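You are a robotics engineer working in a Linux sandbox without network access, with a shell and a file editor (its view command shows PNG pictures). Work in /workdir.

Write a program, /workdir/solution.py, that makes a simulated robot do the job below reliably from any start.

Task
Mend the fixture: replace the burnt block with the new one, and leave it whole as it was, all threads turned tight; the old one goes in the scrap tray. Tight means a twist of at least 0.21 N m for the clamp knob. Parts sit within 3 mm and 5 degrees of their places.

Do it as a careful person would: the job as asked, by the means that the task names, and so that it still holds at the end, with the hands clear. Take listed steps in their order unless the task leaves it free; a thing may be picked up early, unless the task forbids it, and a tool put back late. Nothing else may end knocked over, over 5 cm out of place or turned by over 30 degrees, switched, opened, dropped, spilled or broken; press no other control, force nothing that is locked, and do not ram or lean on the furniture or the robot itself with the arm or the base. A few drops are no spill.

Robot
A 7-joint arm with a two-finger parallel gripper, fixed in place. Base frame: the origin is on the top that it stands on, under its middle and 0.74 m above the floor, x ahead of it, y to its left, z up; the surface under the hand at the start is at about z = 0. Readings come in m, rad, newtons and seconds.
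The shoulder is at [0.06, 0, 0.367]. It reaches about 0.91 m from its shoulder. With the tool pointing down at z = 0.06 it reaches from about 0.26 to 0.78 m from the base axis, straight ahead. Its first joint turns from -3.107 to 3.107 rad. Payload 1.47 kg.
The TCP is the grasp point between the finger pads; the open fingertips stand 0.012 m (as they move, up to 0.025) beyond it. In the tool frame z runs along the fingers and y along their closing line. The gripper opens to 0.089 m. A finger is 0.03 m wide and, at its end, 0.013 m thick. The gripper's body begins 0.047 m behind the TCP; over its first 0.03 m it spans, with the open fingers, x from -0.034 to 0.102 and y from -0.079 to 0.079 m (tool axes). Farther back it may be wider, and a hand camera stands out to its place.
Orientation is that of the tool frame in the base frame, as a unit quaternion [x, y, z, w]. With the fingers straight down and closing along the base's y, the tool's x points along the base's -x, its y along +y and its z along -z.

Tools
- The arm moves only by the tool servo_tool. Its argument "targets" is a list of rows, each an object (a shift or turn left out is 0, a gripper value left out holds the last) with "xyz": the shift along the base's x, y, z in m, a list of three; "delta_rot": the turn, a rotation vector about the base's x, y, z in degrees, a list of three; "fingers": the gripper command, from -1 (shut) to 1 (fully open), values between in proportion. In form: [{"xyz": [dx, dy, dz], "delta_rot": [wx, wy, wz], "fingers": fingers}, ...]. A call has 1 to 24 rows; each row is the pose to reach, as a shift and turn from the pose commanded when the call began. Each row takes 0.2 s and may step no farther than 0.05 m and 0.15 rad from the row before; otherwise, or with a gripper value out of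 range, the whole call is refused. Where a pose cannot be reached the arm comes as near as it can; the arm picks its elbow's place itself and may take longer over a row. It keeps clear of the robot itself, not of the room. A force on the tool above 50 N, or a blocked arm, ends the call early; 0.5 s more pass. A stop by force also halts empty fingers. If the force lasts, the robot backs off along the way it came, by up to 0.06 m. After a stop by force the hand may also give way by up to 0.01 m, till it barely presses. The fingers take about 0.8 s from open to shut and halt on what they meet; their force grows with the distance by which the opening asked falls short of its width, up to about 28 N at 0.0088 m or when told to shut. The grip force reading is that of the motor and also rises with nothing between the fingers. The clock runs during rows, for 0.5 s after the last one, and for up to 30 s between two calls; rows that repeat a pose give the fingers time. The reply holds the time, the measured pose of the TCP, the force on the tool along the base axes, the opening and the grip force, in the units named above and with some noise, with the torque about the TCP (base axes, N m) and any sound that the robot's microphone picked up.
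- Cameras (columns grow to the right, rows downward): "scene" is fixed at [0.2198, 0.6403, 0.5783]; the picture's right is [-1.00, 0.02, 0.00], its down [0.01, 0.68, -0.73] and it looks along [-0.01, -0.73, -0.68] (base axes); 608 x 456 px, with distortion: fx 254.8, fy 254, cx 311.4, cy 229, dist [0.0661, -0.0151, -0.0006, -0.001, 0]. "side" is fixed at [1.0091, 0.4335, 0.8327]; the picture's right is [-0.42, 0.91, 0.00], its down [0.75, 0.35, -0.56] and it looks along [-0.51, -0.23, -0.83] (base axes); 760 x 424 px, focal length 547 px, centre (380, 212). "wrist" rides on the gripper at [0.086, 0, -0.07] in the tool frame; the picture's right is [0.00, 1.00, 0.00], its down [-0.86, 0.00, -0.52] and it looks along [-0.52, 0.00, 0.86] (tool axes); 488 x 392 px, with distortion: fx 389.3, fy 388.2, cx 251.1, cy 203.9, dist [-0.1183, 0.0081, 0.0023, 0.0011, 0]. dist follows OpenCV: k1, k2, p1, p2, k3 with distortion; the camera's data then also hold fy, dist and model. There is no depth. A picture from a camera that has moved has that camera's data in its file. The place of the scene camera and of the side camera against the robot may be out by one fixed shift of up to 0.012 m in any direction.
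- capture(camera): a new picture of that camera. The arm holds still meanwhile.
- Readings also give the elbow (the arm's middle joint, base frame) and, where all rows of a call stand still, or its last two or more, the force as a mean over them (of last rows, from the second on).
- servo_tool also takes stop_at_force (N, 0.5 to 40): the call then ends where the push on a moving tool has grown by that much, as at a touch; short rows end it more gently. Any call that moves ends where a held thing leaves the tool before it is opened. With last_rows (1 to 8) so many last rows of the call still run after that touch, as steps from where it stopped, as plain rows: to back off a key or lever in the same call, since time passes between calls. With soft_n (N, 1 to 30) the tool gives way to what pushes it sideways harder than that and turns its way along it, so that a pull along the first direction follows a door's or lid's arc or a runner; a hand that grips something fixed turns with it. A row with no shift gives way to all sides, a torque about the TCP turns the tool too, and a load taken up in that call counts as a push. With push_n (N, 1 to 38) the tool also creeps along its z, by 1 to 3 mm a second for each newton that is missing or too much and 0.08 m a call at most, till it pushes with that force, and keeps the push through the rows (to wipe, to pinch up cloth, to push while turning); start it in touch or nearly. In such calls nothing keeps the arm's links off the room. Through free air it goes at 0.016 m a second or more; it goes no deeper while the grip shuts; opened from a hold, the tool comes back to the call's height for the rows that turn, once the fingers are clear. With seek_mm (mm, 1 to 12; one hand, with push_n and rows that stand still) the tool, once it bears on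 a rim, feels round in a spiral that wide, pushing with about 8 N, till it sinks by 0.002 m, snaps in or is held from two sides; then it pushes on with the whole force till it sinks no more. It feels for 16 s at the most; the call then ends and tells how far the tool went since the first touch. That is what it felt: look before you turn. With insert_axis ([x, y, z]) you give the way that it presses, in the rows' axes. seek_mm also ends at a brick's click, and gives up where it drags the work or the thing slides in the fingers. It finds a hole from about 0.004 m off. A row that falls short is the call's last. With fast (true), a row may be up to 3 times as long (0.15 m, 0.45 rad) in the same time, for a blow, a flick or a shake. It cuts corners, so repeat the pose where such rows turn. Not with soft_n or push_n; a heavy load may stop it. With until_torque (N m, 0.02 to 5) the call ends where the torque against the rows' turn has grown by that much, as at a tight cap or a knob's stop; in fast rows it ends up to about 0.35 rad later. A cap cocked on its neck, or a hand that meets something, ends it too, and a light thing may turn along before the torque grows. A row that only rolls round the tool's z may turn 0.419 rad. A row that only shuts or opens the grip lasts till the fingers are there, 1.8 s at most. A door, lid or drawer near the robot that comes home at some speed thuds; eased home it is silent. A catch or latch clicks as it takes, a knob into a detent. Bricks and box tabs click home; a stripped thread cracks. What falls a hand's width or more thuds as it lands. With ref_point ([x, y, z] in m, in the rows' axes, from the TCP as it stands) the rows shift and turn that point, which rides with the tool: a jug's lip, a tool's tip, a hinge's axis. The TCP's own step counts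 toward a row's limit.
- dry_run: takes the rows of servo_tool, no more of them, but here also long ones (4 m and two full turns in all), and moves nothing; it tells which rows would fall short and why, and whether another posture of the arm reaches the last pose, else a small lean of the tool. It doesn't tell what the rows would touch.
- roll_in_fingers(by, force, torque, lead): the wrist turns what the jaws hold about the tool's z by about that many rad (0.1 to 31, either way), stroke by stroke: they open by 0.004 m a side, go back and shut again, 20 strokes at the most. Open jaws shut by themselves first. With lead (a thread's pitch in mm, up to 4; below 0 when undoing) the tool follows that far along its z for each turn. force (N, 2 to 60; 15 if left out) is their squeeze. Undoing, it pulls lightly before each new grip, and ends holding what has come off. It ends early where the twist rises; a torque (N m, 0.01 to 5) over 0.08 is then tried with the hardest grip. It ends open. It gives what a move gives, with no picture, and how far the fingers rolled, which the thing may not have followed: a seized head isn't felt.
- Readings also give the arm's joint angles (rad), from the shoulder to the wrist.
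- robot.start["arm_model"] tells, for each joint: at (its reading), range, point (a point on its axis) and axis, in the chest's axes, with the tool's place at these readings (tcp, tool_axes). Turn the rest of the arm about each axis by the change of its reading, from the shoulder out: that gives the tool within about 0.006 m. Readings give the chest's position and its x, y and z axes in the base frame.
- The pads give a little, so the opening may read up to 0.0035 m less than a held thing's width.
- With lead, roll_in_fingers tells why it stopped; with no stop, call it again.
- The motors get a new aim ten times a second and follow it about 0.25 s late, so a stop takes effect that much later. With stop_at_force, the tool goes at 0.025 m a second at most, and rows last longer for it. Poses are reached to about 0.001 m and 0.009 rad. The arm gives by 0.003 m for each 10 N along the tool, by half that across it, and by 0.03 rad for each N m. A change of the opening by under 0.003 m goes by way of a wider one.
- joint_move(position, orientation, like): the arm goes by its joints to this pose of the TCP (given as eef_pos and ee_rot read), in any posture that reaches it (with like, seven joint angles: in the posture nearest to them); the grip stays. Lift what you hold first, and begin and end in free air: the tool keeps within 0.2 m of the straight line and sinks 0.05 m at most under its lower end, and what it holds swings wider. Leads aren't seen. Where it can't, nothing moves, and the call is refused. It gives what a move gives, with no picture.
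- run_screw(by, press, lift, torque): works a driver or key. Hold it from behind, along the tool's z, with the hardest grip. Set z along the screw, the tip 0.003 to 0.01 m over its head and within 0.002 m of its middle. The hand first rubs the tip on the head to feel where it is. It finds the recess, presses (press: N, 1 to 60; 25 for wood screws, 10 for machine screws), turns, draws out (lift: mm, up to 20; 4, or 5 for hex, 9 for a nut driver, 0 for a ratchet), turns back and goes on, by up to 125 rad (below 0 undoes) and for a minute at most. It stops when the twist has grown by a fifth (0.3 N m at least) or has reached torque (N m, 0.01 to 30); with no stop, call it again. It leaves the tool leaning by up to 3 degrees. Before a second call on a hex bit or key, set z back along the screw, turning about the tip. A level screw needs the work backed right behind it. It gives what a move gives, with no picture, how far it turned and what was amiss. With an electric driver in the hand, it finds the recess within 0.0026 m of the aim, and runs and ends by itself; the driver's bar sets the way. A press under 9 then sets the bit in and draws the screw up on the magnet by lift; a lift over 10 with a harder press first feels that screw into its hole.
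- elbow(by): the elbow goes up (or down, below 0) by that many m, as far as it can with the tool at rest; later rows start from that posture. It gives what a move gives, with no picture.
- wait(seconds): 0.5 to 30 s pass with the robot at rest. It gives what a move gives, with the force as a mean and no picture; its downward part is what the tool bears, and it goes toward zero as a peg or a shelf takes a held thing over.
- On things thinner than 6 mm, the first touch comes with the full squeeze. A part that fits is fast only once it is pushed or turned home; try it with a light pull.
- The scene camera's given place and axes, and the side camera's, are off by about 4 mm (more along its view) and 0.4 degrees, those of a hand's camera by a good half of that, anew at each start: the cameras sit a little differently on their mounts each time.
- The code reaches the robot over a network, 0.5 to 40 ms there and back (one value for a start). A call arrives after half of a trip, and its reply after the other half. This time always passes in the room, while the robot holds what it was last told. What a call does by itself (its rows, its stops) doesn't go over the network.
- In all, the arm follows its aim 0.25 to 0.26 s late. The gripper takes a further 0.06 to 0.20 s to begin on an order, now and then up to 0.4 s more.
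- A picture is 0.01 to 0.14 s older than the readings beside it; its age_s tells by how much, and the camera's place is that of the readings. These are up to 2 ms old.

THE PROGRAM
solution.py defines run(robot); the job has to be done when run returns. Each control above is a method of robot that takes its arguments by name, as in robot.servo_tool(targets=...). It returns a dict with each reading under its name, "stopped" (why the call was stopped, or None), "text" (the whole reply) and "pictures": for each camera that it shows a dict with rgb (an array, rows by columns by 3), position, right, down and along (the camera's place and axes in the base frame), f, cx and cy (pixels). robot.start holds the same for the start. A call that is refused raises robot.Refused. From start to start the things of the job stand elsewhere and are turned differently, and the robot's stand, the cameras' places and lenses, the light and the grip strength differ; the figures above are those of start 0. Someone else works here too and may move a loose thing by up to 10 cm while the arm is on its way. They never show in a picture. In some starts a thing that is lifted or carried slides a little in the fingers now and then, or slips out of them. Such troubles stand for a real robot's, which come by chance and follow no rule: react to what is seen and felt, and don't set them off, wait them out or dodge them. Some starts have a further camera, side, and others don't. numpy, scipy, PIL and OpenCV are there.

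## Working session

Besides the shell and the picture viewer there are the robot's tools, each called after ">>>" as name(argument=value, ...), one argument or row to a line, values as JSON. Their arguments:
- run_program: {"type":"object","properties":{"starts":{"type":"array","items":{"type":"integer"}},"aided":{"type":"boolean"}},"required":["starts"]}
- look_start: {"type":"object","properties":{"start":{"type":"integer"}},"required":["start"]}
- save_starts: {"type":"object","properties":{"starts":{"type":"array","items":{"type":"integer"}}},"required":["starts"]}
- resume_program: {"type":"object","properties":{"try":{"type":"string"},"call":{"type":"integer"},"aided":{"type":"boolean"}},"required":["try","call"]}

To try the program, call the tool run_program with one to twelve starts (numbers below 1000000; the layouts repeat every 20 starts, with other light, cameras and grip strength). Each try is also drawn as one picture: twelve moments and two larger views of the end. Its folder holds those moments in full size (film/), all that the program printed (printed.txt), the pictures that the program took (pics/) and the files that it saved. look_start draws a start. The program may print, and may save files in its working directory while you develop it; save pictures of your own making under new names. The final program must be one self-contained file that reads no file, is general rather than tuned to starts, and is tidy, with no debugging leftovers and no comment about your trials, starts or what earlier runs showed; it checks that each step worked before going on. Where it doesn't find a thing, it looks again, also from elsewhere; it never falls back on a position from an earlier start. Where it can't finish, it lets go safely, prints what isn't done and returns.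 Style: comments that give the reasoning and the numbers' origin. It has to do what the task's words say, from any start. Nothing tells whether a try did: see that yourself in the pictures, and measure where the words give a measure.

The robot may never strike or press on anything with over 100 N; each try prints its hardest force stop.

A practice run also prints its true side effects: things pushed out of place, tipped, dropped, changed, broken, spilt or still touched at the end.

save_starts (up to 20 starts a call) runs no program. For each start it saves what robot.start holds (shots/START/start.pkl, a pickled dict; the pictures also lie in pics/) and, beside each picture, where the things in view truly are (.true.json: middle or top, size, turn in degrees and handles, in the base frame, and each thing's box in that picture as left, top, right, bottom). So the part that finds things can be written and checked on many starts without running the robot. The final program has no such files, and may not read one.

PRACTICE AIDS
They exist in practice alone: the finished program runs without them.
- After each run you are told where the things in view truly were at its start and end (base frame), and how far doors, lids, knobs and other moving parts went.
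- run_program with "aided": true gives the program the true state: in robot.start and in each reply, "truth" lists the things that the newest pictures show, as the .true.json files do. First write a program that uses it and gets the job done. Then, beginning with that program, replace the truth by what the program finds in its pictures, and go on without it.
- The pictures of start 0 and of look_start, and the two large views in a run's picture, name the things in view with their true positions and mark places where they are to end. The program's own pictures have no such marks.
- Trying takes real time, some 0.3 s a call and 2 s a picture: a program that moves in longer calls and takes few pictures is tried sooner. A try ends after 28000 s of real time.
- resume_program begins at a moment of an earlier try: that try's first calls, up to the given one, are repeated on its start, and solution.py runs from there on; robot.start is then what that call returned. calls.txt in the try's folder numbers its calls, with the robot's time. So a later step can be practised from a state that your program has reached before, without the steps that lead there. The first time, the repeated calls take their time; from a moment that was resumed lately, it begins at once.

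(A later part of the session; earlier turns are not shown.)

```bash
cd /workdir; sed -n 340,660p dev/p2_robot.py
```

```text
        for way in self.ways_to(goal):
            gaps = self.clearance(way)
            between = [T for T in way if all(norm((T - end)[:2, 3]) > 10 * MM or norm(turn_between(end, T)) > 10 * DEG
                                             for end in ends)]
            spare = min(*(gaps - wanted), self.clearance(between)[0] - 10 * MM if between else 0)
            if min(gaps) >= min(*wanted, 5 * MM) and spare > best + 0.5 * MM:
                path, best = way, spare
                if spare > -0.5 * MM:
                    break
        return path

    def travel(self, goal):
        arm = self.arm
        path = self.clear_way(goal)
        stopped = self.go_along(path + [goal]) if path else 'no way there is clear'     # a last row to come to rest
        self.check_load()
        if stopped or norm(arm.tool[:3, 3] - goal[:3, 3]) > 6 * MM or norm(turn_between(arm.tool, goal)) > 3 * DEG:
            self.failed.append(goal)
            if not path:
                self.step_out()
            raise Trouble(f'the hand did not get to {goal[:3, 3].round(3)}: {stopped or "it fell short"}')
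        arm.raise_elbow()
        if arm.elbow_droop() > 25 * MM and self.forearm_room() < 30 * MM:
            self.failed += [goal] * 3
            raise Trouble('the elbow will not go up, and the forearm has too little room')

    def forearm_room(self):
        centres = forearm_centres(self.arm.tool, self.arm.reply['elbow'])
        return min(((solid.distance(apply(inv(T), centres)) - FOREARM_BALLS[:, 2]).min()
                    for solid, T in self.solids(self.things)), default=np.inf)

    def go_along(self, path):
        """The hand feels its way with a load that may not be where it is thought to be;
        and near the mat's edge, 2 cm beyond the outline, where a wall may stand."""
        arm = self.arm
        shaky = bool(self.held and self.held.shaky)
        for wary, leg in itertools.groupby(path, lambda T: shaky or self.overhang(T) > 15 * MM):
            stopped = arm.follow(list(leg), **({'stop_at_force': 10} if wary else {}))
            if stopped:
                self.check_load()
                arm.feel_to(straight(arm.tool, arm.before, 0.02)[0], 15)
                return stopped
        return None

    def step_out(self):
        """Hemmed in, the hand goes a few centimetres to where it has most room."""
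        arm = self.arm
        least = min(*self.clearance([arm.tool]), 5 * MM) - 1.5 * MM
        ways = [straight(arm.tool, in_reach(pose(step) @ arm.tool), 0.01)
                for step in grid((-40, 0, 40), (-40, 0, 40), (15,)) * MM]
        ways = [way for way in ways if min(self.clearance(way)) > least]
        self.go_along(max(ways, key=lambda way: sum(self.clearance(way[-1:])), default=[]))

    def rise(self):
        """Up to where nothing is in the way. Close to its column the arm first goes outward; close to
        the mast it can't rise far, so there it also goes ahead, once the fingers are higher than the leaflet."""
        arm = self.arm
        point = arm.tool[:3, 3]
        if radius(point) < 0.28 and point[2] < 0.25:
            way_out = straight(arm.tool, pose((0.3 - radius(point)) * outward(point) + 0.04 * UP) @ arm.tool)
            if min(self.clearance(way_out)) > 0:
                arm.follow(way_out)
        lack = max(HIGH - arm.tool[2, 3], 0)
        goals = [in_reach(pose((ahead, 0, lack)) @ arm.tool) for ahead in np.arange(0, 0.3, 0.02)]
        goal = next((T for T in goals if mast_gap(T) > 0), goals[0])
        if goal is not goals[0]:
            arm.follow(straight(arm.tool, raised(arm.tool, max(lack - 0.07, 0))))
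        arm.follow(straight(arm.tool, goal))
        self.check_load()

    def unwind(self, limit):
        """Joints 5 and 7, or 1 and 3, can get wound against each other till one has no travel left.
        Straight moves don't undo that; a move by the joints, high over the bench, does."""
        arm = self.arm
        twist = np.clip(lean_and_twist(arm.tool)[1], -2, 2)
        if abs(arm.joints[4]) > max(limit, 2):
            self.rise()
            for lean in (0, 30, 50):        # the straighter the wrist ends, the less the tool strays on the way
                with contextlib.suppress(Trouble):
                    if arm.tool[2, 3] > HIGH - 0.1 and abs(arm.joints[4]) > 2:
                        goal = in_reach(tool_pose(arm.tool[:3, 3], twist, (0, -lean * DEG, 0)))
                        arm.swing(goal, [*arm.joints[:4], 0, 1 - lean * DEG, twist])
            self.check_load()
        if abs(arm.joints[2]) > limit:
            self.travel(tool_pose(self.over_bench(0.41), twist))     # the upper arm is plumb there: nothing else moves
            arm.swing(arm.tool, [bearing(arm.tool[:3, 3]), 0, 0, *arm.joints[3:]])

    def check_load(self):
        """Notice an empty hand, and note that the thing is to be sought below it."""
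        if self.held and (self.arm.opening < 8 * MM or self.arm.reply['grasp_force'] < 2):
            self.lose()

    def lose(self):
        thing, self.held = self.held, None
        T = self.arm.tool @ self.arm.grip
        back = (self.arm.before - self.arm.tool)[:2, 3]         # the arm runs on some 6 cm before it stops
        thing.pose = thing.shape.resting(level(0, 0, heading(T)), T[:2, 3] + unit(back) * min(norm(back), 0.06))
        raise Trouble(f'the {thing.name} has slipped out of the fingers')

    # -- looking

    def look(self, at=None):
        """A picture of the hand camera; whatever else is known to be there may hide edges of the thing looked at."""
        view = self.arm.view(self.arm.picture('wrist'))
        if self.held and self.held is not at:
            view.cover(self.held.shape.solids, view.tool @ self.arm.grip)
        if not self.held:
            self.free |= bench_map([view], 'mat', 0, MAP_CELL)
            self.free &= ~bench_map([view], 'orange', 0.01, MAP_CELL) & ~bench_map([view], 'red', 0.01, MAP_CELL)
        if at and at is not self.held:
            view.screens += self.solids([thing for thing in self.things if thing is not at])
        return view

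    def viewpoint(self, point, distance, unlike=()):
        """Go where the point shows just above the fingers (24 degrees off the tool's axis, from the camera),
        that far beyond the TCP; and from another side than in the given views."""
        camera = self.arm.mount[:3, 3]

        def aimed(twist, lean, far):
            beside = camera[0] - (far - camera[2]) * np.tan(24 * DEG)
            return tool_pose(point, twist, (0, -lean * DEG, 0)) @ pose((-beside, 0, -far))

        def effort(T):
            alike = sum(norm(turn_between(view.tool, T)) < 70 * DEG for view in unlike)
            return self.effort(T, gap=15 * MM) + 5 * norm(T[:3, 3] - point) + alike

        leans = (0, 12, 25, 40) if radius(point) > 0.3 else (0, 12, -15, -30)       # degrees outward
        best = min((aimed(twist, lean, distance + farther) for lean in leans for farther in (0, 0.05, 0.15)
                    for twist in [self.arm.twist, *np.arange(-150, 151, 30) * DEG]), key=effort)
        if effort(best) == np.inf:
            raise Trouble(f'there is no room to look at {point.round(3)}')
        self.travel(best)

    def lookalikes(self, thing, view):
        """The pixels of other things that have this one's colour, and of the leaflet, which pictures every part."""
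        others = {'orange': [self.burnt, self.sound, self.new], 'black': [self.burnt]}
        mask = np.zeros_like(view.open)
        for other in others.get(thing.shape.colours[0][0], []) + [self.leaflet]:
            if other is not thing and other is not self.held and other.pose is not None:
                mask |= view.silhouette(other.shape.solids, other.pose, grow=2)
        return mask

    def recognise(self, thing, views, guess):
        """The likeness and pose of the best match in the pictures, starting from the guess."""
        shape = thing.shape

        def fitted(T):
            T = fit_at_rest(shape, views, T)
            taken = any(other.pose is not None and norm(other.pose[:3, 3] - T[:3, 3]) < 8 * MM
                        for other in self.parts if other is not thing and other.shape.solids is shape.solids)
            borne = -6 < shape.lowest(T) / MM < STUD_TOP + 15        # neither sunk nor afloat, as far as one view tells
            score = likeness(shape, views, T) if borne and not taken else 0
            score *= 0.6 if wrong_face(shape, views, T) else 1
            return score, T

        def plausible(match):
            """Things mostly stand upright, and on something. What shows few edges fits easily:
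            a block's underside, or a thing that is mostly outside the picture."""
            score, T = match
            upright = (0.05 if shape is PLATE and abs(T[2, 2]) > 0.9 else 0.2) * (tilt(T) < 30 * DEG)
            shown = views[-1].inside(views[-1].pixels(apply(T, shape.points)), 0).mean()
            return score * min(shown / 0.6, 1) * (1 + upright + 0.1 * (abs(shape.off_floor(T)) < MM))

        matches = [fitted(guess)]
        if matches[0][0] < SURE:
            for blob, point in blobs(views[-1], shape, self.lookalikes(thing, views[-1])):
                covers = [fit_blob(shape, views[-1], blob, point, rest, any_height=True) for rest in shape.rests]
                matches += [fitted(T) for overlap, T in covers if overlap > 0.5]
            if shape is PLATE:
                matches += [fitted(T @ face) for T in propped_plates(views[-1], apply(guess, shape.middle))
                            for face in (np.eye(4), shape.upended)]
        score, T = max(matches, key=plausible)
        if 0.2 < score < SURE:          # it may lean on something
            matches += [fitted(nudged(T, np.r_[0, 0, 0, sign * 17 * DEG * T[:3, axis]], shape.middle))
                        for axis in range(3) if abs(T[2, axis]) < 0.8 for sign in (1, -1)]
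        score, T = max(matches, key=plausible)
        if shape.marks.size and (tilt(T) > 45 * DEG or 0.2 < score < SURE):
            matches.append(fitted(T @ shape.upended))
        score, T = max(matches, key=plausible)
        swapped = thing.pose is not None and T[:3, 0] @ thing.pose[:3, 0] < 0      # both ends look alike: keep them
        return score, T @ level(0, 0, np.pi * swapped)

    def over_bench(self, far):
        """The point high over the bench, that far from the shoulder's axis, that is farthest from its edges."""
        points = [apply(level(SHOULDER[0], 0, angle), (far, 0, HIGH)) for angle in np.arange(-110, 111, 5) * DEG]
        return min(points, key=self.outline.distance)

    def sweep(self):
        """Look over the whole bench from high up; yields the new views from each place."""
        self.rise()
        for far in (0.45, 0.32, 0.62):
            views = self.ring_of_views(self.over_bench(far), HIGH)
            yield views + [View(self.arm.picture(name)) for name in self.cameras]

    def guesses(self, thing):
        """Where to seek a thing: where it was, then round there from higher up, then everywhere."""
        def seen_in(views):
            return sightings(thing.shape, views, lambda view: self.lookalikes(thing, view))[:3]

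        if thing.pose is not None:
            yield thing.pose
            self.viewpoint(thing.pose[:3, 3], 0.3)
            yield from seen_in([self.look()])
        for views in self.sweep():
            yield from seen_in(views)

    def locate(self, thing):
        """Find the thing and measure it from close by; returns the views that show it.
        One view tells its height poorly, so unless it plainly lies flat on a floor, two are taken."""
        shape = thing.shape
        distance = 0.17 if thing is self.tray else 0.13 if thing is self.plate else 0.10
        if self.arm.opening < 0.05:         # shut fingers would hide it
            self.arm.set_opening(0.06)
        for T in self.guesses(thing):
            views = []
            for _ in range(3):
                aim = apply(T, shape.middle)
                try:
                    self.viewpoint(aim, distance, unlike=views[-1:])
                except Trouble:
                    break
                views = views[-1:] + [self.look(thing)]
                score, T = self.recognise(thing, views[-1:], T)
                if score < FAINT:
                    break
                centred = norm(apply(T, shape.middle) - aim) < 30 * MM
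                flat = tilt(T) < 1 * DEG and (shape.is_round or abs(shape.off_floor(T)) < 0.5 * MM)
                if score >= SURE and centred and flat:
                    thing.pose = T
                    return views[-1:]
                if len(views) == 2:
                    score, both = self.recognise(thing, views, T)
                    if score >= LIKELY:
                        thing.pose = both
                        return views
        raise Stuck(f'the {thing.name} is nowhere to be seen')

    def survey(self):
        """Find everything before anything is taken apart."""
        self.arm.set_opening(FULL_OPENING)
        self.rise()
        self.arm.raise_elbow()
        self.unwind(0.7)
        for views in itertools.chain([self.overviews], self.sweep()):
            score, T = max((find_fixture(view) for view in views), key=lambda match: match[0])
            if score > 0.6 and self.survey_from(T):
                break
        else:
            raise Stuck('the fixture is nowhere to be seen')
        self.calibrate()
        for thing in (self.tray, self.new):
            found = sightings(thing.shape, self.overviews, lambda view: view.silhouette(FIXTURE.solids, self.frame, 6))
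            thing.pose = found[0] if found else None
            if thing.pose is None:
                self.locate(thing)

    def ring_of_views(self, centre, height, aside=0.0):
        """Four views, a quarter turn apart. aside (m) shifts them toward the camera's side, and to the
        left and right in turn: without that, a roll of the camera would pass for a turn of the thing."""
        views = []
        for k, twist in enumerate(np.array([-135, -45, 45, 135]) * DEG * (1 if self.arm.twist < 0 else -1)):
            T = in_reach(tool_pose(np.r_[centre[:2], height], twist) @ pose((aside, aside * (-1) ** k, 0)))
            while min(self.clearance([T])) < 15 * MM and T[2, 3] < HIGH:
                T = in_reach(raised(T, 0.02))
            self.travel(T)
            views.append(self.look())
        return views

    def survey_from(self, guess):
        """Look all round from above the supposed fixture; says whether it is the fixture."""
        views = self.ring_of_views(guess[:3, 3], HIGH)
        score, T = max((find_fixture(view) for view in views[:2]), key=lambda match: match[0])
        T = fit_pose(FIXTURE, views, T, LYING_FLAT)
        self.overviews = self.overviews + views
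        self.outline = bench_outline(self.overviews)
        if score < 0.6:
            return False
        self.frame = T
        self.plate.pose, self.knob.pose = self.seat(PLATE_SEAT), self.seat(KNOB_SEAT)
        self.leaflet.pose = fit_pose(LEAFLET, views, find_leaflet(self.overviews, T)[1], LYING_FLAT)
        return True

    def seat(self, height, x=0):
        return self.frame @ pose((x * MM, 0, height * MM))

    def calibrate(self):
        """Fit the fixture and the camera's true mount together: the mount's error turns with the hand."""
        views = self.ring_of_views(self.frame[:3, 3], 0.17, 0.035)
        for view in views:
            view.screens += [(solid, self.knob.pose) for solid in KNOB.solids]

        def model(x):
            self.arm.correction = pose(x[6:9], x[9:])
            for view in views:
                view.pose = view.given @ self.arm.correction
            return nudged(self.frame, x)

        mount_error = (3 * MM,) * 3 + (0.5 * DEG,) * 3      # a little over the stated 2 mm and 0.2 degrees
        self.frame = fit_edges(FIXTURE, views, model, LYING_FLAT + mount_error, (12, 9, 6, 4, 3, 2, 2))
        if agreement(FIXTURE, views, self.frame) < 0.5:
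            raise Trouble('the fixture could not be measured')
        self.plate.pose, self.knob.pose = self.seat(PLATE_SEAT), self.seat(KNOB_SEAT)
        orange = {x: self.orange_in_window(views, x) for x in (-POCKET_X, POCKET_X)}
        self.pocket = min(orange, key=orange.get)
        if orange[self.pocket] > 0.3 or orange[-self.pocket] < 0.5:
            raise Trouble('it is not plain which block is burnt')
        self.burnt.pose, self.sound.pose = self.seat(POCKET_FLOOR, self.pocket), self.seat(POCKET_FLOOR, -self.pocket)

    def orange_in_window(self, views, x):
        points = apply(self.seat(POCKET_FLOOR + 20, x), grid(np.linspace(-9, 9, 5), (-3, 0, 3), (0,)) * MM)
        seen, orange = np.hstack([np.array(view.sample('orange', points)) & view.shows(points) for view in views])
        return orange.sum() / max(seen.sum(), 1)
```

```bash
cd /workdir; sed -n 1,300p dev/p3_job.py
```

```text
# ---------------------------------------------------------------- handling

# The hand's lean about its closing line (above 0 the camera goes up) at which it clears the bench.
LEAN_RANGE = (-35 * DEG, 56 * DEG)


def proper_grip(shape, yaw=0.0):
    """The tool, in the thing's frame: square over its middle, closing across its width."""
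    return pointing_down((0, 0, shape.tips + fingertip(shape.size[1])), yaw)


def seat_cost(shape, k):
    """A part fits in any of its seats, but the plate goes back the way round that it was if the arm allows."""
    return 1.5 * k * (shape is PLATE)


def setting_down(shape, grip, slack=12 * DEG):
    """The tool's orientation that sets a held thing down upright, or else as near to that as a quarter turn
    allows; and how many quarter turns it will then lack. By slack, it may be left to settle by itself."""
    if abs(grip[1, 2]) > 0.7:       # held by top and foot; the plate, on its edge, lies down from 13 degrees on
        return pointing_down((0, 0, 0), 0) @ pose(turn=(-25 * DEG * np.sign(grip[1, 2]) * (shape is PLATE), 0, 0)), 1
    pitch = np.arctan2(grip[0, 2], -grip[2, 2])
    options = [(abs(quarters), abs(lean), lean) for quarters in (-2, -1, 0, 1, 2)
               for lean in [pitch + quarters * np.pi / 2] if abs(lean - np.clip(lean, *LEAN_RANGE)) < slack]
    quarters, _, lean = min(options)
    return pointing_down((0, 0, 0), 0) @ pose(turn=(0, np.clip(lean, *LEAN_RANGE), 0)), quarters


def makeshift_grips(shape, T):
    """Grips (tool pose, width, cost) for a thing that lies toppled, askew or out of straight reach."""
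    if shape.is_round:
        across = np.arctan2(T[2, 1], T[2, 0]) + np.pi / 2
        lines = [(apply(level(0, 0, across + k * 30 * DEG), (1, 0, 0)), shape.size[1]) for k in range(12)]
        lines += [(sign * UP, shape.size[2]) for sign in (1, -1)]       # for when it has rolled up against something
    else:
        axes = (1, 2) if shape is PLATE else (0, 1)
        lines = [(sign * np.eye(3)[k], shape.size[k]) for k in axes for sign in (1, -1)]
    shifts = np.insert(grid(*[np.arange(-24, 25, 1.5) * MM] * 2), 1, 0, axis=1)
    for (line, width), lean in itertools.product(lines, (0, 8, -8, 15, -15, 25, -25, 35, -35, 45, 55)):
        y = T[:3, :3] @ line
        if abs(y[2]) > np.sin(28 * DEG):
            continue
        z = unit(y * y[2] - UP)
        tool = np.eye(4)
        tool[:3] = np.c_[np.cross(y, z), y, z, apply(T, shape.middle if line[2] else shape.handle.mean(0))]
        tool = backed_off(tool @ pose(turn=(0, lean * DEG, 0)), fingertip(width))
        grip = inv(tool) @ T
        later, quarters = setting_down(shape, grip, 3 * DEG)        # the rest of the slack is for slips and errors
        # Shift the pads to cover most of the handle, yet stay off the bench both now and when setting down.
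        tips = np.vstack([finger_points(width), finger_points(width + 2 * PLAY)])
        now, then = (apply(R, tips)[:, 2].min() + shifts @ R[2, :3] - shape.lowest(R @ grip) for R in (tool, later))
        off_pad = np.abs(apply(grip, shape.handle)[None] - shifts[:, None] - (fingertip(width) - 14 * MM) * UP)
        covered = ((off_pad[..., 0] < 15 * MM) & (off_pad[..., 2] < 14 * MM)).mean(1)       # a pad is 30 by 28 mm
        # Higher or to one side, they may clear the tray's floor or the fixture's base.
        for margin, aside in grid((2, 7, POCKET_FLOOR + 1), (0, -7, 7, -14, 14)) * MM:
            merit = (covered - 40 * np.abs(shifts[:, 0] - aside)) * (now > margin) * (then > 2 * MM)
            if merit.max() > 0.15:
                cost = 3 + 5 * quarters - 2 * merit.max() + 50 * abs(aside) + 2 * abs(line[2])
                yield tool @ pose(shifts[merit.argmax()]), width, cost
    if shape is PLATE and tilt(T) < 50 * DEG:       # by its bridge, from inside its recesses: needs no room round it
        for yaw in (-90 * DEG, 90 * DEG):
            yield T @ pointing_down((0, 0, 8 * MM + fingertip(BRIDGE * MM)), yaw), BRIDGE * MM, 2


def distinct(grips):
    """The cheapest of these grips for each orientation of the tool."""
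    dearest_first = sorted(grips, key=lambda grip: -grip[-1])
    return {tuple(grip[0][:3, :3].round(2).ravel()): grip for grip in dearest_first}.values()


class Hands(Bench):
    """Picking things up and putting them down."""

    def grip_effort(self, tool, width):
        return max(self.effort(backed_off(tool, by), width + 2 * PLAY, empty=True) for by in (0, 0.03))

    def choose_grip(self, thing, seats):
        """The best grip, if any, as (tool pose, width): the proper one if it can be had, and can then reach a seat."""
        shape, T = thing.shape, thing.pose
        options = []
        if tilt(T) < 20 * DEG:
            for yaw in np.arange(0, 360, 30 if shape.is_round else 180) * DEG:
                grip = proper_grip(shape, yaw)
                awkward = [2 * (abs(lean_and_twist(seat @ grip)[1]) > TWIST - 0.1) + seat_cost(shape, k)
                           for k, seat in enumerate(seats)]
                options.append((T @ grip, shape.size[1], min(awkward, default=0)))

        def effort(option):
            tool, width, cost = option
            return cost + self.grip_effort(tool, width)

        best = min(options, key=effort, default=None)
        if best is None or effort(best) > 2.5:
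            best = min(options + list(makeshift_grips(shape, T)), key=effort, default=None)
        if best is None or effort(best) == np.inf:
            return None
        if tilt(T) < 20 * DEG and not any(best is option for option in options):
            thing.cramped.append(T[:2, 3])
        return best[:2]

    def distance_to_others(self, thing, T):
        """How far the thing, lying at T, would be from everything else, as seen from above."""
        outline = apply(T, thing.shape.points) * (1, 1, 0) + 2 * MM * UP
        return min(solid.distance(apply(inv(S), outline)).min()
                   for solid, S in self.solids([other for other in self.things if other is not thing]))

    def pick(self, thing, views, seats):
        """Grip the thing that the views have just shown, and lift it clear."""
        arm, shape = self.arm, thing.shape
        grip = self.choose_grip(thing, seats)
        if grip is None:
            return self.push_clear(thing)
        tool, width = grip
        depth = apply(inv(tool) @ thing.pose, shape.corners)[:, 2].min()
        arm.set_opening(width + 2 * PLAY)
        self.travel(backed_off(tool, fingertip(arm.opening) - depth + 12 * MM))
        # A last look from just above: it gives a second line of sight, and someone may have moved the thing.
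        views = views + [self.look(thing)]
        T = fit_at_rest(shape, views, thing.pose)
        seen = likeness(shape, views, T) >= LIKELY
        if not seen:            # lines of sight can miss each other by 1 mm: then the close one counts
            T = fit_pose(shape, views[-1:], thing.pose, LYING_FLAT)
            seen = likeness(shape, views[-1:], T) >= LIKELY and norm(T[:3, 3] - thing.pose[:3, 3]) < 3 * MM
        if thing.in_doubt('where it was', seen):
            raise Trouble(f'the {thing.name} is no longer as it was')
        T = T if seen else thing.pose
        if shape.is_round:      # the fit can't tell its turn about its own axis
            T = T @ level(0, 0, -heading(inv(thing.pose) @ T))
        tool, thing.pose = T @ inv(thing.pose) @ tool, T
        self.close_on(thing, tool, width)
        self.lift()

    def pushes(self, thing):
        """Ways to slide a thing with the shut fingers flat on one of its sides: (tool pose, run-up, shift)."""
        shape, T = thing.shape, thing.pose
        middle = apply(T, shape.middle)
        side = T[:3, np.abs(T[2, :2]).argmin()]         # the more level one of its x and y axes
        yaws = np.arctan2(side[1], side[0]) + np.arange(4) * np.pi / 2
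        for yaw in yaws:
            ahead = level(0, 0, yaw)[:3, 0]
            tools = [pose(turn=aside * outward(middle)) @ leaning_out(middle, lean) @ pointing_down((0, 0, 0), turn)
                     for lean, aside in grid((0, 15, 30, -15), (0, 20, -20)) * DEG for turn in yaws]
            for k, tool in enumerate(tools):
                tips = apply(tool, finger_points(0))
                tips = tips[tips[:, 2] < tips[:, 2].min() + 20 * MM]
                back = ((middle - apply(T, shape.corners)) @ ahead).max() + ((tips - tips.mean(0)) @ ahead).max()
                place = middle - tips.mean(0) - (back + 5 * MM) * ahead
                tools[k] = pose((*place[:2], shape.lowest(T) + 3 * MM - tips[:, 2].min())) @ tool
            tool = min(tools, key=lambda tool: self.effort(tool, 0))
            if self.effort(tool, 0) < np.inf:           # far off square, the fingers would slide along the side
                for aslant, length in grid((0, -10, 10), (25, 50, 80, 110, 140)):
                    yield tool, 5 * MM * ahead, level(0, 0, yaw + aslant * DEG)[:3, 0] * length * MM

    def push_clear(self, thing):
        """The fingers have no room round the thing: slide it over bare mat to where they have."""
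        arm, shape, T = self.arm, thing.shape, thing.pose
        grips, pushes = distinct(makeshift_grips(shape, T)), list(self.pushes(thing))
        gap = min(self.distance_to_others(thing, T), 3 * MM) - 1 * MM

        def effort(tool, _, shift):
            way = [pose(share * shift) for share in np.linspace(0, 1, 8)]
            if any(self.distance_to_others(thing, S @ T) < gap or self.effort(S @ tool, 0) == np.inf for S in way):
                return np.inf
            S = way[-1]
            bare = self.free[map_index(apply(S @ T, shape.points)[:, :2])].mean()
            return (min((cost + self.grip_effort(S @ grip, width) for grip, width, cost in grips), default=0)
                    + 15 * norm(shift) - 50 * min(self.distance_to_others(thing, S @ T), 0.04) - 10 * bare)

        thing.pose = None           # it is no obstacle to itself
        efforts = [effort(*push) for push in pushes]
        thing.pose = T
        if min(efforts, default=np.inf) == np.inf:
            raise Trouble(f'the fingers have no room at the {thing.name}')
        tool, run_up, shift = pushes[np.argmin(efforts)]
        arm.set_opening(0)
        self.travel(in_reach(raised(tool, 45 * MM)))
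        if arm.feel_to(tool, 4) or arm.feel_to(pose(run_up + shift) @ tool, 10):
            self.failed.append(tool)
        thing.pose = pose((arm.tool - tool)[:3, 3] * (1, 1, 0) - run_up) @ T
        arm.feel_to(in_reach(pose(45 * MM * UP - run_up) @ arm.tool), 15)

    def close_on(self, thing, tool, width):
        arm = self.arm
        above = arm.tool
        if arm.feel_to(tool, 4):        # a fingertip is on something: grip just over that
            arm.feel_to(backed_off(arm.tool, 1 * MM), 10)
        else:
            arm.settle(tool)
        if norm(arm.tool[:3, 3] - tool[:3, 3]) < 8 * MM:
            arm.set_opening(0)
            if abs(arm.opening - width) < 3.5 * MM:
                self.held, arm.grip, thing.shaky = thing, inv(arm.tool) @ thing.pose, False
                arm.grip[1, 3] -= apply(arm.grip, thing.shape.middle)[1]      # the fingers centre it
                return
            arm.set_opening(width + 2 * PLAY)
        self.failed.append(tool)
        arm.feel_to(above, 15)
        raise Trouble(f'the fingers did not get hold of the {thing.name}')

    def lift(self):
        """Straight up, gently in case it is caught, till the load is well clear of everything."""
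        arm = self.arm
        by = next((by for by in np.arange(15, 90, 2) * MM if self.clearance([raised(arm.tool, by)])[0] > 12 * MM), 0.09)
        goal = in_reach(raised(arm.tool, by))
        stopped = arm.feel_to(goal, 15)
        if stopped and arm.opening > 8 * MM:
            arm.do('wait', seconds=0.8)
        self.check_load()
        if stopped and goal[2, 3] - arm.tool[2, 3] > 5 * MM:
            thing = self.held
            self.let_go()
            raise Trouble(f'the {thing.name} is caught')

    def measure_grip(self, view):
        """See how the load sits in the fingers. The pads leave it free only to slide between them."""
        shape, arm = HELD_BLOCK if self.held.shape is BLOCK else self.held.shape, self.arm

        def fitted(grip, x, z, pitch, spread):
            start = nudged(grip, np.array([x * MM, 0, z * MM, 0, pitch * DEG, 0]), (0, 0, shape.tips + 3 * MM))
            T = fit_edges(shape, [view], lambda x: view.tool @ nudged(start, x, shape.middle), spread)
            return likeness(shape, [view], T), inv(view.tool) @ T

        def bettered(match, grip, slides):
            loose = (8 * MM, 0.7 * MM, 8 * MM, 1.5 * DEG, 15 * DEG, 1.5 * DEG)
            slid = max((fitted(grip, *slide, loose) for slide in slides), key=lambda match: match[0])
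            return slid if slid[0] > match[0] + 0.08 else match

        best = unmoved = fitted(arm.grip, 0, 0, 0, (1.5 * MM, 0.7 * MM, 1.5 * MM, 1 * DEG, 3 * DEG, 1.5 * DEG))
        if best[0] < SURE:
            best = bettered(best, arm.grip, grid((-6, 0, 6), (0, 6), (-20, 0, 20)))
        if best[0] < SURE and shape is PLATE:       # the fit may have caught on the wrong cross edges
            best = bettered(best, best[1], grid((-12, -6, 6, 12), (0,), (0,)))
        # In the hand's shade it shows fewer of its edges; but of many slides tried, one may fit as well by chance.
        seen = best[0] >= LIKELY - 0.1 * (best is unmoved)
        if seen:
            arm.grip = best[1]
        self.held.shaky = not seen or best is not unmoved
        return seen

    def let_go(self):
        """Open the fingers and draw them off the thing."""
        arm, thing = self.arm, self.held
        thing.pose, self.held = arm.tool @ arm.grip, None
        depth = apply(arm.grip, thing.shape.corners)[:, 2].min()
        arm.set_opening(arm.opening + 2 * PLAY)
        arm.feel_to(in_reach(backed_off(arm.tool, fingertip(arm.opening) - depth + 20 * MM)), 15)

    def set_down(self, spots, in_tray=False, sequel=lambda xy, yaw: 0):
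        """Lower the load at the best of these (xy, yaw, outward lean, cost) till it rests, and let go.
        sequel: what speaks against a spot when the thing is to be taken up again."""
        arm, shape = self.arm, self.held.shape

        def tool_at(xy, yaw, lean):
            T = leaning_out(np.r_[xy, 0], lean) @ level(0, 0, yaw) @ setting_down(shape, arm.grip)[0] @ arm.grip
            return raised(shape.resting(T, xy), in_tray * TRAY_FLOOR * MM) @ inv(arm.grip)

        def effort(spot):
            return self.effort(raised(tool_at(*spot), 3 * MM), arm.opening + 2 * PLAY, gap=0)

        least, best = np.inf, None
        for *spot, cost in sorted(spots, key=lambda spot: spot[-1]):
            if cost < least and (cost := cost + effort(spot)) < least and (cost := cost + sequel(*spot[:2])) < least:
                least, best = cost, spot
        if best is None:
            raise Trouble(f'there is no room to set the {self.held.name} down')
        self.travel(in_reach(raised(tool_at(*best), 15 * MM + in_tray * TRAY.size[2])))
        above, view = arm.tool, self.look(self.held)
        sure = self.measure_grip(view)
        if in_tray and view.share('mat', apply(self.tray.pose, TRAY_FACE)) > 0.1:
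            print('the scrap tray is no longer where it was')
            return self.park()          # to look for it with an empty hand
        tool = tool_at(*best)
        if norm(turn_between(above, tool)) > 8 * DEG and effort(best) > least + 0.5:
            raise Trouble(f'the {self.held.name} has turned in the fingers')
        arm.feel_to(raised(tool, above[2, 3] - tool[2, 3]), 6)
        arm.feel_to(raised(tool, -8 * MM), 4)
        self.check_load()
        if sure and arm.tool[2, 3] - tool[2, 3] > 6 * MM:
            self.failed.append(raised(tool, 3 * MM))
            arm.feel_to(above, 15)
            raise Trouble(f'something lies where the {self.held.name} was to go')
        self.let_go()

    def park(self):
        """Set the load down on bare mat: near by, in easy reach, and with up to 5 cm of room round it."""
        arm, shape = self.arm, self.held.shape
        cells = np.insert(bench_cells(MAP_CELL), 2, 2 * MM, axis=2)
        room = (cv2.distanceTransform(self.free.astype(np.uint8), cv2.DIST_L2, 5) - 0.5) * MAP_CELL
        for solid, T in self.solids(self.things) + [(solid, np.eye(4)) for solid in STAND]:
            room[self.free] = np.minimum(room[self.free], solid.distance(apply(inv(T), cells[self.free])))
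        # If it will still lie toppled, the next grip has to lean: that needs mid reach, and the arm's plane.
        tool, quarters = setting_down(shape, arm.grip)
        toppled = quarters > 0
        some = np.s_[::5, ::5] if toppled else np.s_[::3, ::3]      # those places take longer to weigh
        places = cells[some][room[some] > 25 * MM][:, :2]
        far, way = norm(places - SHOULDER[:2], axis=1), unit(places - SHOULDER[:2])
        easy = (0.38, 0.48) if toppled else (0.32, 0.58)
        costs = 3 * norm(places - arm.tool[:2, 3], axis=1) + (10 + 10 * toppled) * np.abs(far - np.clip(far, *easy))
```

```bash
cd /workdir; sed -n 300,560p dev/p3_job.py; cat dev/tl.py
```

```text
        costs = 3 * norm(places - arm.tool[:2, 3], axis=1) + (10 + 10 * toppled) * np.abs(far - np.clip(far, *easy))
        costs += sum(2 * (norm(places - xy, axis=1) < 0.06) for xy in self.held.cramped)

        def fingertips(width):
            aside = width / 2 + PLAY + 13 * MM
            return grid((-15 * MM, 15 * MM), (-aside, aside), (fingertip(width),))

        # The fingers need room both to let it go, and to come for it again with the proper grip.
        fingers = apply(inv(arm.grip), fingertips(arm.opening))
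        if not toppled and not shape.is_round:
            fingers = np.vstack([fingers, apply(proper_grip(shape), fingertips(shape.size[1]))])

        def room_round(points):
            return room[map_index(places[:, None] + points[:, :2])].min(1)

        spots = []
        for turn in np.arange(-180, 180, 15) * DEG:
            yaw = heading(arm.tool) + np.pi + turn
            T = shape.resting(level(0, 0, yaw) @ tool @ arm.grip, np.zeros(2))
            askew = 1.5 * toppled * np.abs(way @ (np.sin(yaw), -np.cos(yaw)))
            left = np.minimum(room_round(apply(T, shape.points)), room_round(apply(T, fingers)) + 10 * MM)
            spots += [(xy, yaw, 0, cost + 0.2 * abs(turn) - 25 * min(gap, 0.05))
                      for xy, cost, gap in zip(places, costs + askew, left) if gap > 14 * MM and cost < 3 + 2 * toppled]
        self.set_down(spots, sequel=self.righting_effort(tool, quarters))

    def righting_effort(self, tool, quarters):
        """For a load that this tool orientation leaves toppled: a measure of how hard it is to right from a spot."""
        shape = self.held.shape
        lying = shape.resting(tool @ self.arm.grip, np.zeros(2))
        grips = [(T, width) for T, width, _ in distinct(makeshift_grips(shape, lying) if quarters else ())
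                 if setting_down(shape, inv(T) @ lying, 3 * DEG)[1] < quarters]

        def effort(xy, yaw):
            least = min((self.grip_effort(level(*xy, yaw) @ T, width) for T, width in grips), default=0)
            return np.clip(least - 1, 0, 4)         # the lean alone costs about 1

        return effort

    def scrap(self):
        """Lay the load on the floor of the scrap tray. Leaning outward, the fingers reach farther;
        leaning inward, they reach up to the robot's stand."""
        tray = self.tray.pose
        spots = [(apply(tray, offset)[:2], heading(tray) + k * np.pi / 2, lean, 20 * norm(offset) + abs(lean))
                 for offset in grid((-24, -12, 0, 12, 24), (-14, 0, 14), (0,)) * MM for k in range(4)
                 for lean in np.array([0, 6, 12, 18, 25, -6, -12, -18, -25]) * DEG]
        self.set_down(spots, in_tray=True)

    def fit(self, seats, stages):
        """Lower the load into the best of its seats. stages: the heights (mm) of its foot at which it engages."""
        arm, shape = self.arm, self.held.shape
        clear = (stages[0] + 12) * MM - seats[0][2, 3]

        def effort(k):
            if np.arccos(-np.clip(arm.grip[2, 2], -1, 1)) > 12 * DEG:
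                return np.inf
            return seat_cost(shape, k) + self.effort(raised(seats[k] @ inv(arm.grip), clear))

        k = min(range(len(seats)), key=effort)
        crosswise = abs(arm.opening - shape.size[1]) < 3.5 * MM and (shape.is_round or abs(arm.grip[1, 1]) > 0.9)
        if effort(k) == np.inf or not crosswise:
            return self.park()          # to take it again with a better grip
        self.travel(raised(seats[k] @ inv(arm.grip), clear))
        above = arm.tool
        if self.held.in_doubt('in the fingers', self.measure_grip(self.look(self.held))) or effort(k) == np.inf:
            return self.park()
        seated = seats[k] @ inv(arm.grip)
        tips = apply(seated, finger_points(arm.opening))[:, 2].min() - seats[k][2, 3]
        if tips < shape.tips - 4 * MM:
            return self.park()

        def short():
            self.check_load()
            return arm.tool[2, 3] - seated[2, 3] > 2 * MM

        for stage in stages:
            goal = raised(seated, (stage + 2.5) * MM - seats[k][2, 3])
            if arm.feel_to(goal, 5):
                break
            arm.settle(goal, about=arm.grip[:3, 3])
        arm.feel_to(raised(seated, -3 * MM), 5)
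        if short():
            arm.do('servo_tool', targets=[{}] * 2, push_n=8, seek_mm=3)
        if short():
            arm.feel_to(above, 15)
            self.check_load()
            raise Trouble(f'the {self.held.name} did not go in')
        self.let_go()


# ---------------------------------------------------------------- the job

TIGHTEN_TO = 0.36       # N m; the task asks for 0.21, and a mean of eight readings is good to 0.04


class Job(Hands):

    def persist(self, step, tries=12):
        """Repeat a step till it says that it is done."""
        for _ in range(tries):
            try:
                if step():
                    return
            except Trouble as trouble:
                print(f'{trouble}; trying again')
        raise Stuck('it kept going wrong')

    def bring(self, thing, is_there, put, seats=()):
        """Move a thing till a fresh look shows it where it belongs."""
        def step():
            self.unwind(2.9 if self.held else 2)        # the joints end at 3.05 rad; a load goes high only if it must
            if not self.held:
                views = self.locate(thing)
                if is_there(thing.pose):
                    return True
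                if thing is self.knob and self.on_thread(thing.pose):
                    self.unscrew()
                else:
                    self.pick(thing, views, seats)
            if self.held:
                put()
            return False

        self.persist(step, 16)

    def put_aside(self, thing):
        self.bring(thing, lambda T: self.distance_to_others(thing, T) > 8 * MM, self.park)

    def in_tray(self, T):
        """Looks at the tray afresh; that is done now, as a load is never to be carried high."""
        self.locate(self.tray)
        offset = apply(inv(self.tray.pose) @ T, BURNT.corners)
        return (np.abs(offset[:, :2]) < TRAY.size[:2] / 2 + 2 * MM).all() and offset[:, 2].min() < 10 * MM

    @staticmethod
    def sits_at(T, seat):
        """Well within the task's 3 mm and 5 degrees; the blocks and the plate look alike when turned end for end."""
        return (norm(T[:2, 3] - seat[:2, 3]) < 2.5 * MM and abs(T[2, 3] - seat[2, 3]) < 2 * MM
                and tilt(T) < 3 * DEG and abs(wrapped(heading(T) - heading(seat), np.pi)) < 4.5 * DEG)

    def on_thread(self, T):
        on_axis = norm(T[:2, 3] - self.frame[:2, 3]) < 3.5 * MM and tilt(T) < 10 * DEG
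        return on_axis and T[2, 3] < (THREAD_START + 2.5) * MM

    def grip_knob(self, twist=0.0):
        """Put the open fingers round the knob, with the tool's axis on the stud's."""
        arm = self.arm
        tool = tool_pose(np.r_[self.frame[:2, 3], self.knob.pose[2, 3] + proper_grip(KNOB)[2, 3]], twist)
        arm.set_opening(KNOB.size[1] + 2 * PLAY)
        self.travel(raised(tool, 30 * MM))
        if arm.feel_to(tool, 5):
            arm.feel_to(raised(tool, 30 * MM), 15)
            raise Trouble('the fingers met something on their way round the knob')
        arm.settle(tool)

    def leave_knob(self):
        self.arm.set_opening(KNOB.size[1] + 2 * PLAY)
        self.arm.feel_to(raised(self.arm.tool, 35 * MM), 15)

    def unscrew(self):
        """One spell of undoing, about 2.5 turns; ends holding the knob if it has come off."""
        arm = self.arm
        self.grip_knob()
        start = arm.tool[2, 3]
        stopped = arm.do('roll_in_fingers', by=-31, lead=-PITCH, force=25)
        self.knob.pose = level(*self.frame[:2, 3], 0, min(self.knob.pose[2, 3] + arm.tool[2, 3] - start, STUD_TOP * MM))
        if stopped and abs(arm.opening - KNOB.size[1]) < 3.5 * MM:
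            arm.set_opening(0)
            self.held, arm.grip = self.knob, inv(proper_grip(KNOB))
            self.lift()
        else:
            self.leave_knob()

    def tighten(self):
        """One spell of doing the knob up; says whether it is now tight and down on the plate."""
        arm = self.arm
        self.put_knob_on()
        self.grip_knob()
        start = arm.tool[2, 3]
        stopped = arm.do('roll_in_fingers', by=31, lead=PITCH, torque=0.2, force=25)
        self.knob.pose = self.seat(max((self.knob.pose[2, 3] + arm.tool[2, 3] - start) / MM, KNOB_SEAT))
        self.leave_knob()
        if not stopped:
            return False
        self.locate(self.knob)
        if self.knob.pose[2, 3] > (KNOB_SEAT + 2.5) * MM:
            self.put_aside(self.knob)
            raise Trouble('the knob jammed before it was down')
        return self.turn_home()

    def turn_home(self):
        """The roll's own stop acts on single readings, which chatter by 0.1 N m: go on by their mean."""
        arm = self.arm
        self.grip_knob(-1.0)
        idle = []
        for _ in range(8):
            arm.do('wait', seconds=0.5)
            idle.append(arm.reply['wrist_torque'][2])
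        arm.set_opening(0)
        readings, turned_by = [0.0] * 8, 0
        while turned_by < 120 and np.mean(readings[-8:]) < TIGHTEN_TO:
            step = 3.0 if np.mean(readings[-3:]) < 0.15 else 1.25       # near the end a degree adds 0.015 N m
            if arm.do('servo_tool', targets=[{'delta_rot': [0, 0, -step]}]):
                break
            turned_by += step
            readings.append(arm.reply['wrist_torque'][2] - np.mean(idle))
        self.torque = np.mean(readings[-8:])
        self.leave_knob()
        return self.torque >= TIGHTEN_TO

    def put_knob_on(self):
        seats = [self.seat(THREAD_START) @ level(0, 0, k * 30 * DEG) for k in range(12)]
        self.bring(self.knob, self.on_thread, lambda: self.fit(seats, [STUD_TOP]), seats)

    def put_in_seat(self, thing, seat, stages):
        seats = [seat, seat @ level(0, 0, np.pi)]
        self.bring(thing, lambda T: self.sits_at(T, seat), lambda: self.fit(seats, stages), seats)

    def put_in_pocket(self, block, x):
        self.put_in_seat(block, self.seat(POCKET_FLOOR, x), [RIM_TOP])

    def put_plate_on(self):
        """It goes over the stud first, and then its recesses go over the blocks' tops."""
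        self.put_in_seat(self.plate, self.seat(PLATE_SEAT), [STUD_TOP, POCKET_FLOOR + 20])

    def steps(self):
        return [
            ('find the fixture, the new block and the tray', lambda: self.persist(lambda: self.survey() or True, 3)),
            ('take the knob off', lambda: self.put_aside(self.knob)),
            ('take the plate off', lambda: self.put_aside(self.plate)),
            ('scrap the burnt block', lambda: self.bring(self.burnt, self.in_tray, self.scrap)),
            ('fit the new block', lambda: self.put_in_pocket(self.new, self.pocket)),
            ('check the other block', lambda: self.put_in_pocket(self.sound, -self.pocket)),
            ('put the plate on', self.put_plate_on),
            ('put the knob on and tighten it', lambda: self.persist(self.tighten)),
        ]

    def withdraw(self):
        """Leave nothing in the hand, and the hand clear."""
        for _ in range(3):
            with contextlib.suppress(Trouble):
                if self.held:
                    self.park()
        with contextlib.suppress(Trouble):
            if self.held:               # no bare mat can be reached: set it down on whatever is below
                self.arm.feel_to(raised(self.arm.tool, -self.arm.tool[2, 3]), 4)
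                self.let_go()
            self.rise()


def run(robot):
    job = Job(robot)
    steps = job.steps()
    try:
        while steps:
            steps[0][1]()
            print('done:', steps.pop(0)[0])
        print(f'The fixture is mended; the knob took {job.torque:.2f} N m.')
    except Exception as reason:         # Stuck, or anything unforeseen: either way the hand must still let go
        print(f'Stopped: {reason}. Not done: {", ".join(name for name, _ in steps)}.')
    job.withdraw()
from prog import *
import pickle,time,v as _v
from PIL import Image
def tool_of(r):
    T=np.eye(4); T[:3,:3]=Rotation.from_quat(r['ee_rot']).as_matrix(); T[:3,3]=r['eef_pos']; return T
s0=pickle.load(open('../shots/0/start.pkl','rb'))
mount=inv(tool_of(s0))@camera_pose(s0['pictures']['wrist'])
def W(run,n,w=.089,c=np.eye(4)): return View(_v.load(f'../runs/{run:03d}_start0/pics/{n:03d}_wrist.png'),mount,c,w)
def P(n,w,c): return View(pickle.load(open(f'../runs/005_start0/{n}.pkl','rb'))['pictures']['wrist'],mount,c,w)
def draw(view,items,scale=1.0,crop=None):
    im=cv2.resize(view.rgb.clip(0,255).astype(np.uint8),None,fx=scale,fy=scale,interpolation=cv2.INTER_CUBIC)
    for shape,T in items:
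        p,*_=shape.edges(view,T)
        for u in view.pixels(apply(T,p)): cv2.circle(im,tuple(int(a) for a in np.round((u+.5)*scale-.5)),int(scale>1.2),(255,0,0),-1)
    if crop:
        c=((view.pixels(apply(T,shape.middle))+.5)*scale).astype(int); im=np.array(Image.fromarray(im).crop((c[0]-crop,c[1]-crop,c[0]+crop,c[1]+crop)))
    return im
def sheet(ims,cols,out='/tmp/a.png'):
    h=max(i.shape[0] for i in ims);w=max(i.shape[1] for i in ims); A=np.zeros((h*((len(ims)+cols-1)//cols),w*cols,3),np.uint8)
    for k,i in enumerate(ims): A[k//cols*h:k//cols*h+i.shape[0],k%cols*w:k%cols*w+i.shape[1]]=i
    Image.fromarray(A).save(out)
def fmt(T): return f'{np.round(T[:3,3]*1000,1)} yaw {heading(T)/DEG:.1f} tilt {tilt(T)/DEG:.1f}'
def calib(V,F):
    def model(x):
        for v in V: v.pose=v.given@pose(x[6:9],x[9:])
        return nudged(F,x)
    T=fit_edges(FIXTURE,V,model,LYING_FLAT+(3*MM,)*3+(.5*DEG,)*3,reaches=(10,7,5,3,2,2))
    return T,inv(V[0].given)@V[0].pose
import re,json,glob,os
def corr_of(run):
    m=re.search(r'corr \[(.*?)\] \[(.*?)\]',open(f'../runs/{run}/log.txt' if os.path.exists(f'../runs/{run}/log.txt') else f'../runs/{run}/printed.txt').read()); f=lambda s:np.array([float(a) for a in s.split()])
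    return pose(f(m[1])*MM,f(m[2])*DEG)
def R(run,n,w=.06): return View(_v.load(f'../runs/{run}/pics/{n:03d}_wrist.png'),mount,corr_of(run),w)
def drawm(view,shape,T,scale=3,crop=220):
    im=cv2.resize(view.rgb.clip(0,255).astype(np.uint8),None,fx=scale,fy=scale,interpolation=cv2.INTER_CUBIC)
    p,*_=shape.edges(view,T); q,uv,_,_=edge_matches(shape,view,T,3)
    good=q[norm(view.pixels(apply(T,q))-uv,axis=1)<1.2] if len(q) else q
    for pts,c in((p,(255,0,0)),(good,(0,255,255))):
        for u in view.pixels(apply(T,pts)): cv2.circle(im,tuple(int(a) for a in np.round((u+.5)*scale-.5)),1,c,-1)
    c=((view.pixels(apply(T,shape.middle))+.5)*scale).astype(int); return np.array(Image.fromarray(im).crop((c[0]-crop,c[1]-crop,c[0]+crop,c[1]+crop)))
def picfile(run,n):
    caps=[int(l.split()[0]) for l in open(f'../runs/{run}/calls.txt') if 'capture' in l]
    fs=[f for f in sorted(glob.glob(f'../runs/{run}/pics/*.png'),key=lambda f:int(os.path.basename(f).split('_')[0])) if not os.path.basename(f).startswith('000')]
    return fs[caps.index(n)]
def R(run,n,w=.06): return View(_v.load(picfile(run,n)),mount,corr_of(run),w)
```

```bash
cd /workdir; grep -n -B6 -A10 '#125' runs/058_start5002/log.txt | cut -c1-220 | head -60; cat dev/t45.py
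```

```text
112-   #117 t=342.3 servo_tool {} [0.535, 0.1738, 0.1125] j7 1.47 force: [0.3, -0.7, 0.0] | mean force: [-0.19, -0.24, 0.0] | wrist_torque: [0.0, 0.01, 0.03] | width: 0.0 | grasp_force: 22.8
113-   #118 at [0.5798, 0.1795, 0.0757] [0.744, 0.895, -0.382, 1.536, -0.009, 1.058, 1.923] lack 0.006
114-   #119 t=345.7 elbow {'by': 0.008961061218615726} [0.5797, 0.1795, 0.0756] j7 1.97 force: [-0.3, 1.0, -0.1] | wrist_torque: [0.0, 0.0, 0.01] | width: 0.0 | grasp_force: 23.1
115-   #123 t=354.5 servo_tool {} [0.5312, 0.172, 0.0782] j7 2.01 force: [0.0, 0.2, 0.0] | mean force: [0.09, 0.01, -0.12] | wrist_torque: [0.01, -0.01, 0.02] | width: 0.0596 | grasp_force: 0.2
116-   #124 at [0.4903, 0.1689, 0.1099] [0.583, 0.379, -0.201, 2.272, 0.166, 0.503, 1.911] lack -0.001
117-      like 0.44 edges 0.44 colour 0.81
118: #125 recognise1 new block 0.26 [492.3, 157.2, -3.9] yaw 22.5 tilt 0.0
119-   #126 at [0.4757, 0.08, 0.3011] [0.518, -0.131, -0.318, 2.255, -0.047, 1.011, 1.974] lack -0.002
120-   #128 at [0.4947, 0.1635, 0.1072] [0.571, 0.391, -0.199, 2.265, 0.148, 0.496, 1.887] lack -0.002
121-      like 0.40 edges 0.40 colour 0.82
122- #129 recognise1 new block 0.86 [494.0, 149.8, -0.0] yaw 23.0 tilt 0.0
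123-   #130 t=368.1 servo_tool {} [0.4947, 0.1634, 0.1075] j7 1.89 force: [0.8, 0.3, -0.1] | mean force: [-0.13, -0.01, 0.07] | wrist_torque: [0.01, 0.0, 0.01] | width: 0.0498 | grasp_force: 0.0
124-   #131 at [0.4938, 0.1509, 0.0551] [0.187, 0.524, 0.127, 2.264, -0.185, 0.361, 0.075] lack 0.003
125-   #132 t=374.2 elbow {'by': 0.006283125395547648} [0.4938, 0.1508, 0.0554] j7 0.07 force: [0.1, -0.3, 0.9] | wrist_torque: [-0.04, 0.03, 0.02] | width: 0.0498 | grasp_force: 0.1
126-      like 0.84 edges 0.84 colour 0.88
127- #133 close_on new block [493.9, 149.9, -0.0] yaw 23.1 tilt 0.0 lean [ 0. -0.  0.] twist -0.07 w 0.030
128-   #138 settled [-0.2 -0.4 -0. ] [-0.  -0.4 -0.1]
from t44 import *
def jit(s,seed):
    LAY[s]=LAY0[s]; job=Sim(s,prepare(s)); rng=job.rng=np.random.default_rng(seed*100003+s)
    for t in (job.tray,job.leaflet,job.new): t.pose=nudged(t.pose,np.r_[rng.uniform(-7,7,2)*MM,0,0,0,rng.uniform(-3,3)*DEG])
    job.disturb=lambda *a:None; return job
for job in (jit(6,3),make(13,2),make(19,7)):
    t0=time.time(); P=job.new.pose.copy()
    builtins.print(fmt(P),'leaf',fmt(job.leaflet.pose),'frame',fmt(job.frame))
    builtins.print([(np.round(lean_and_twist(T)[0]/DEG).tolist(),np.round(r*200).tolist()) for T,r,_ in list(job.pushes(job.new))[::15]])
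    for o in one(job,'move')[3:4]: builtins.print(o[0],o[1],o[2][:5],'%.0fs'%(time.time()-t0))
```

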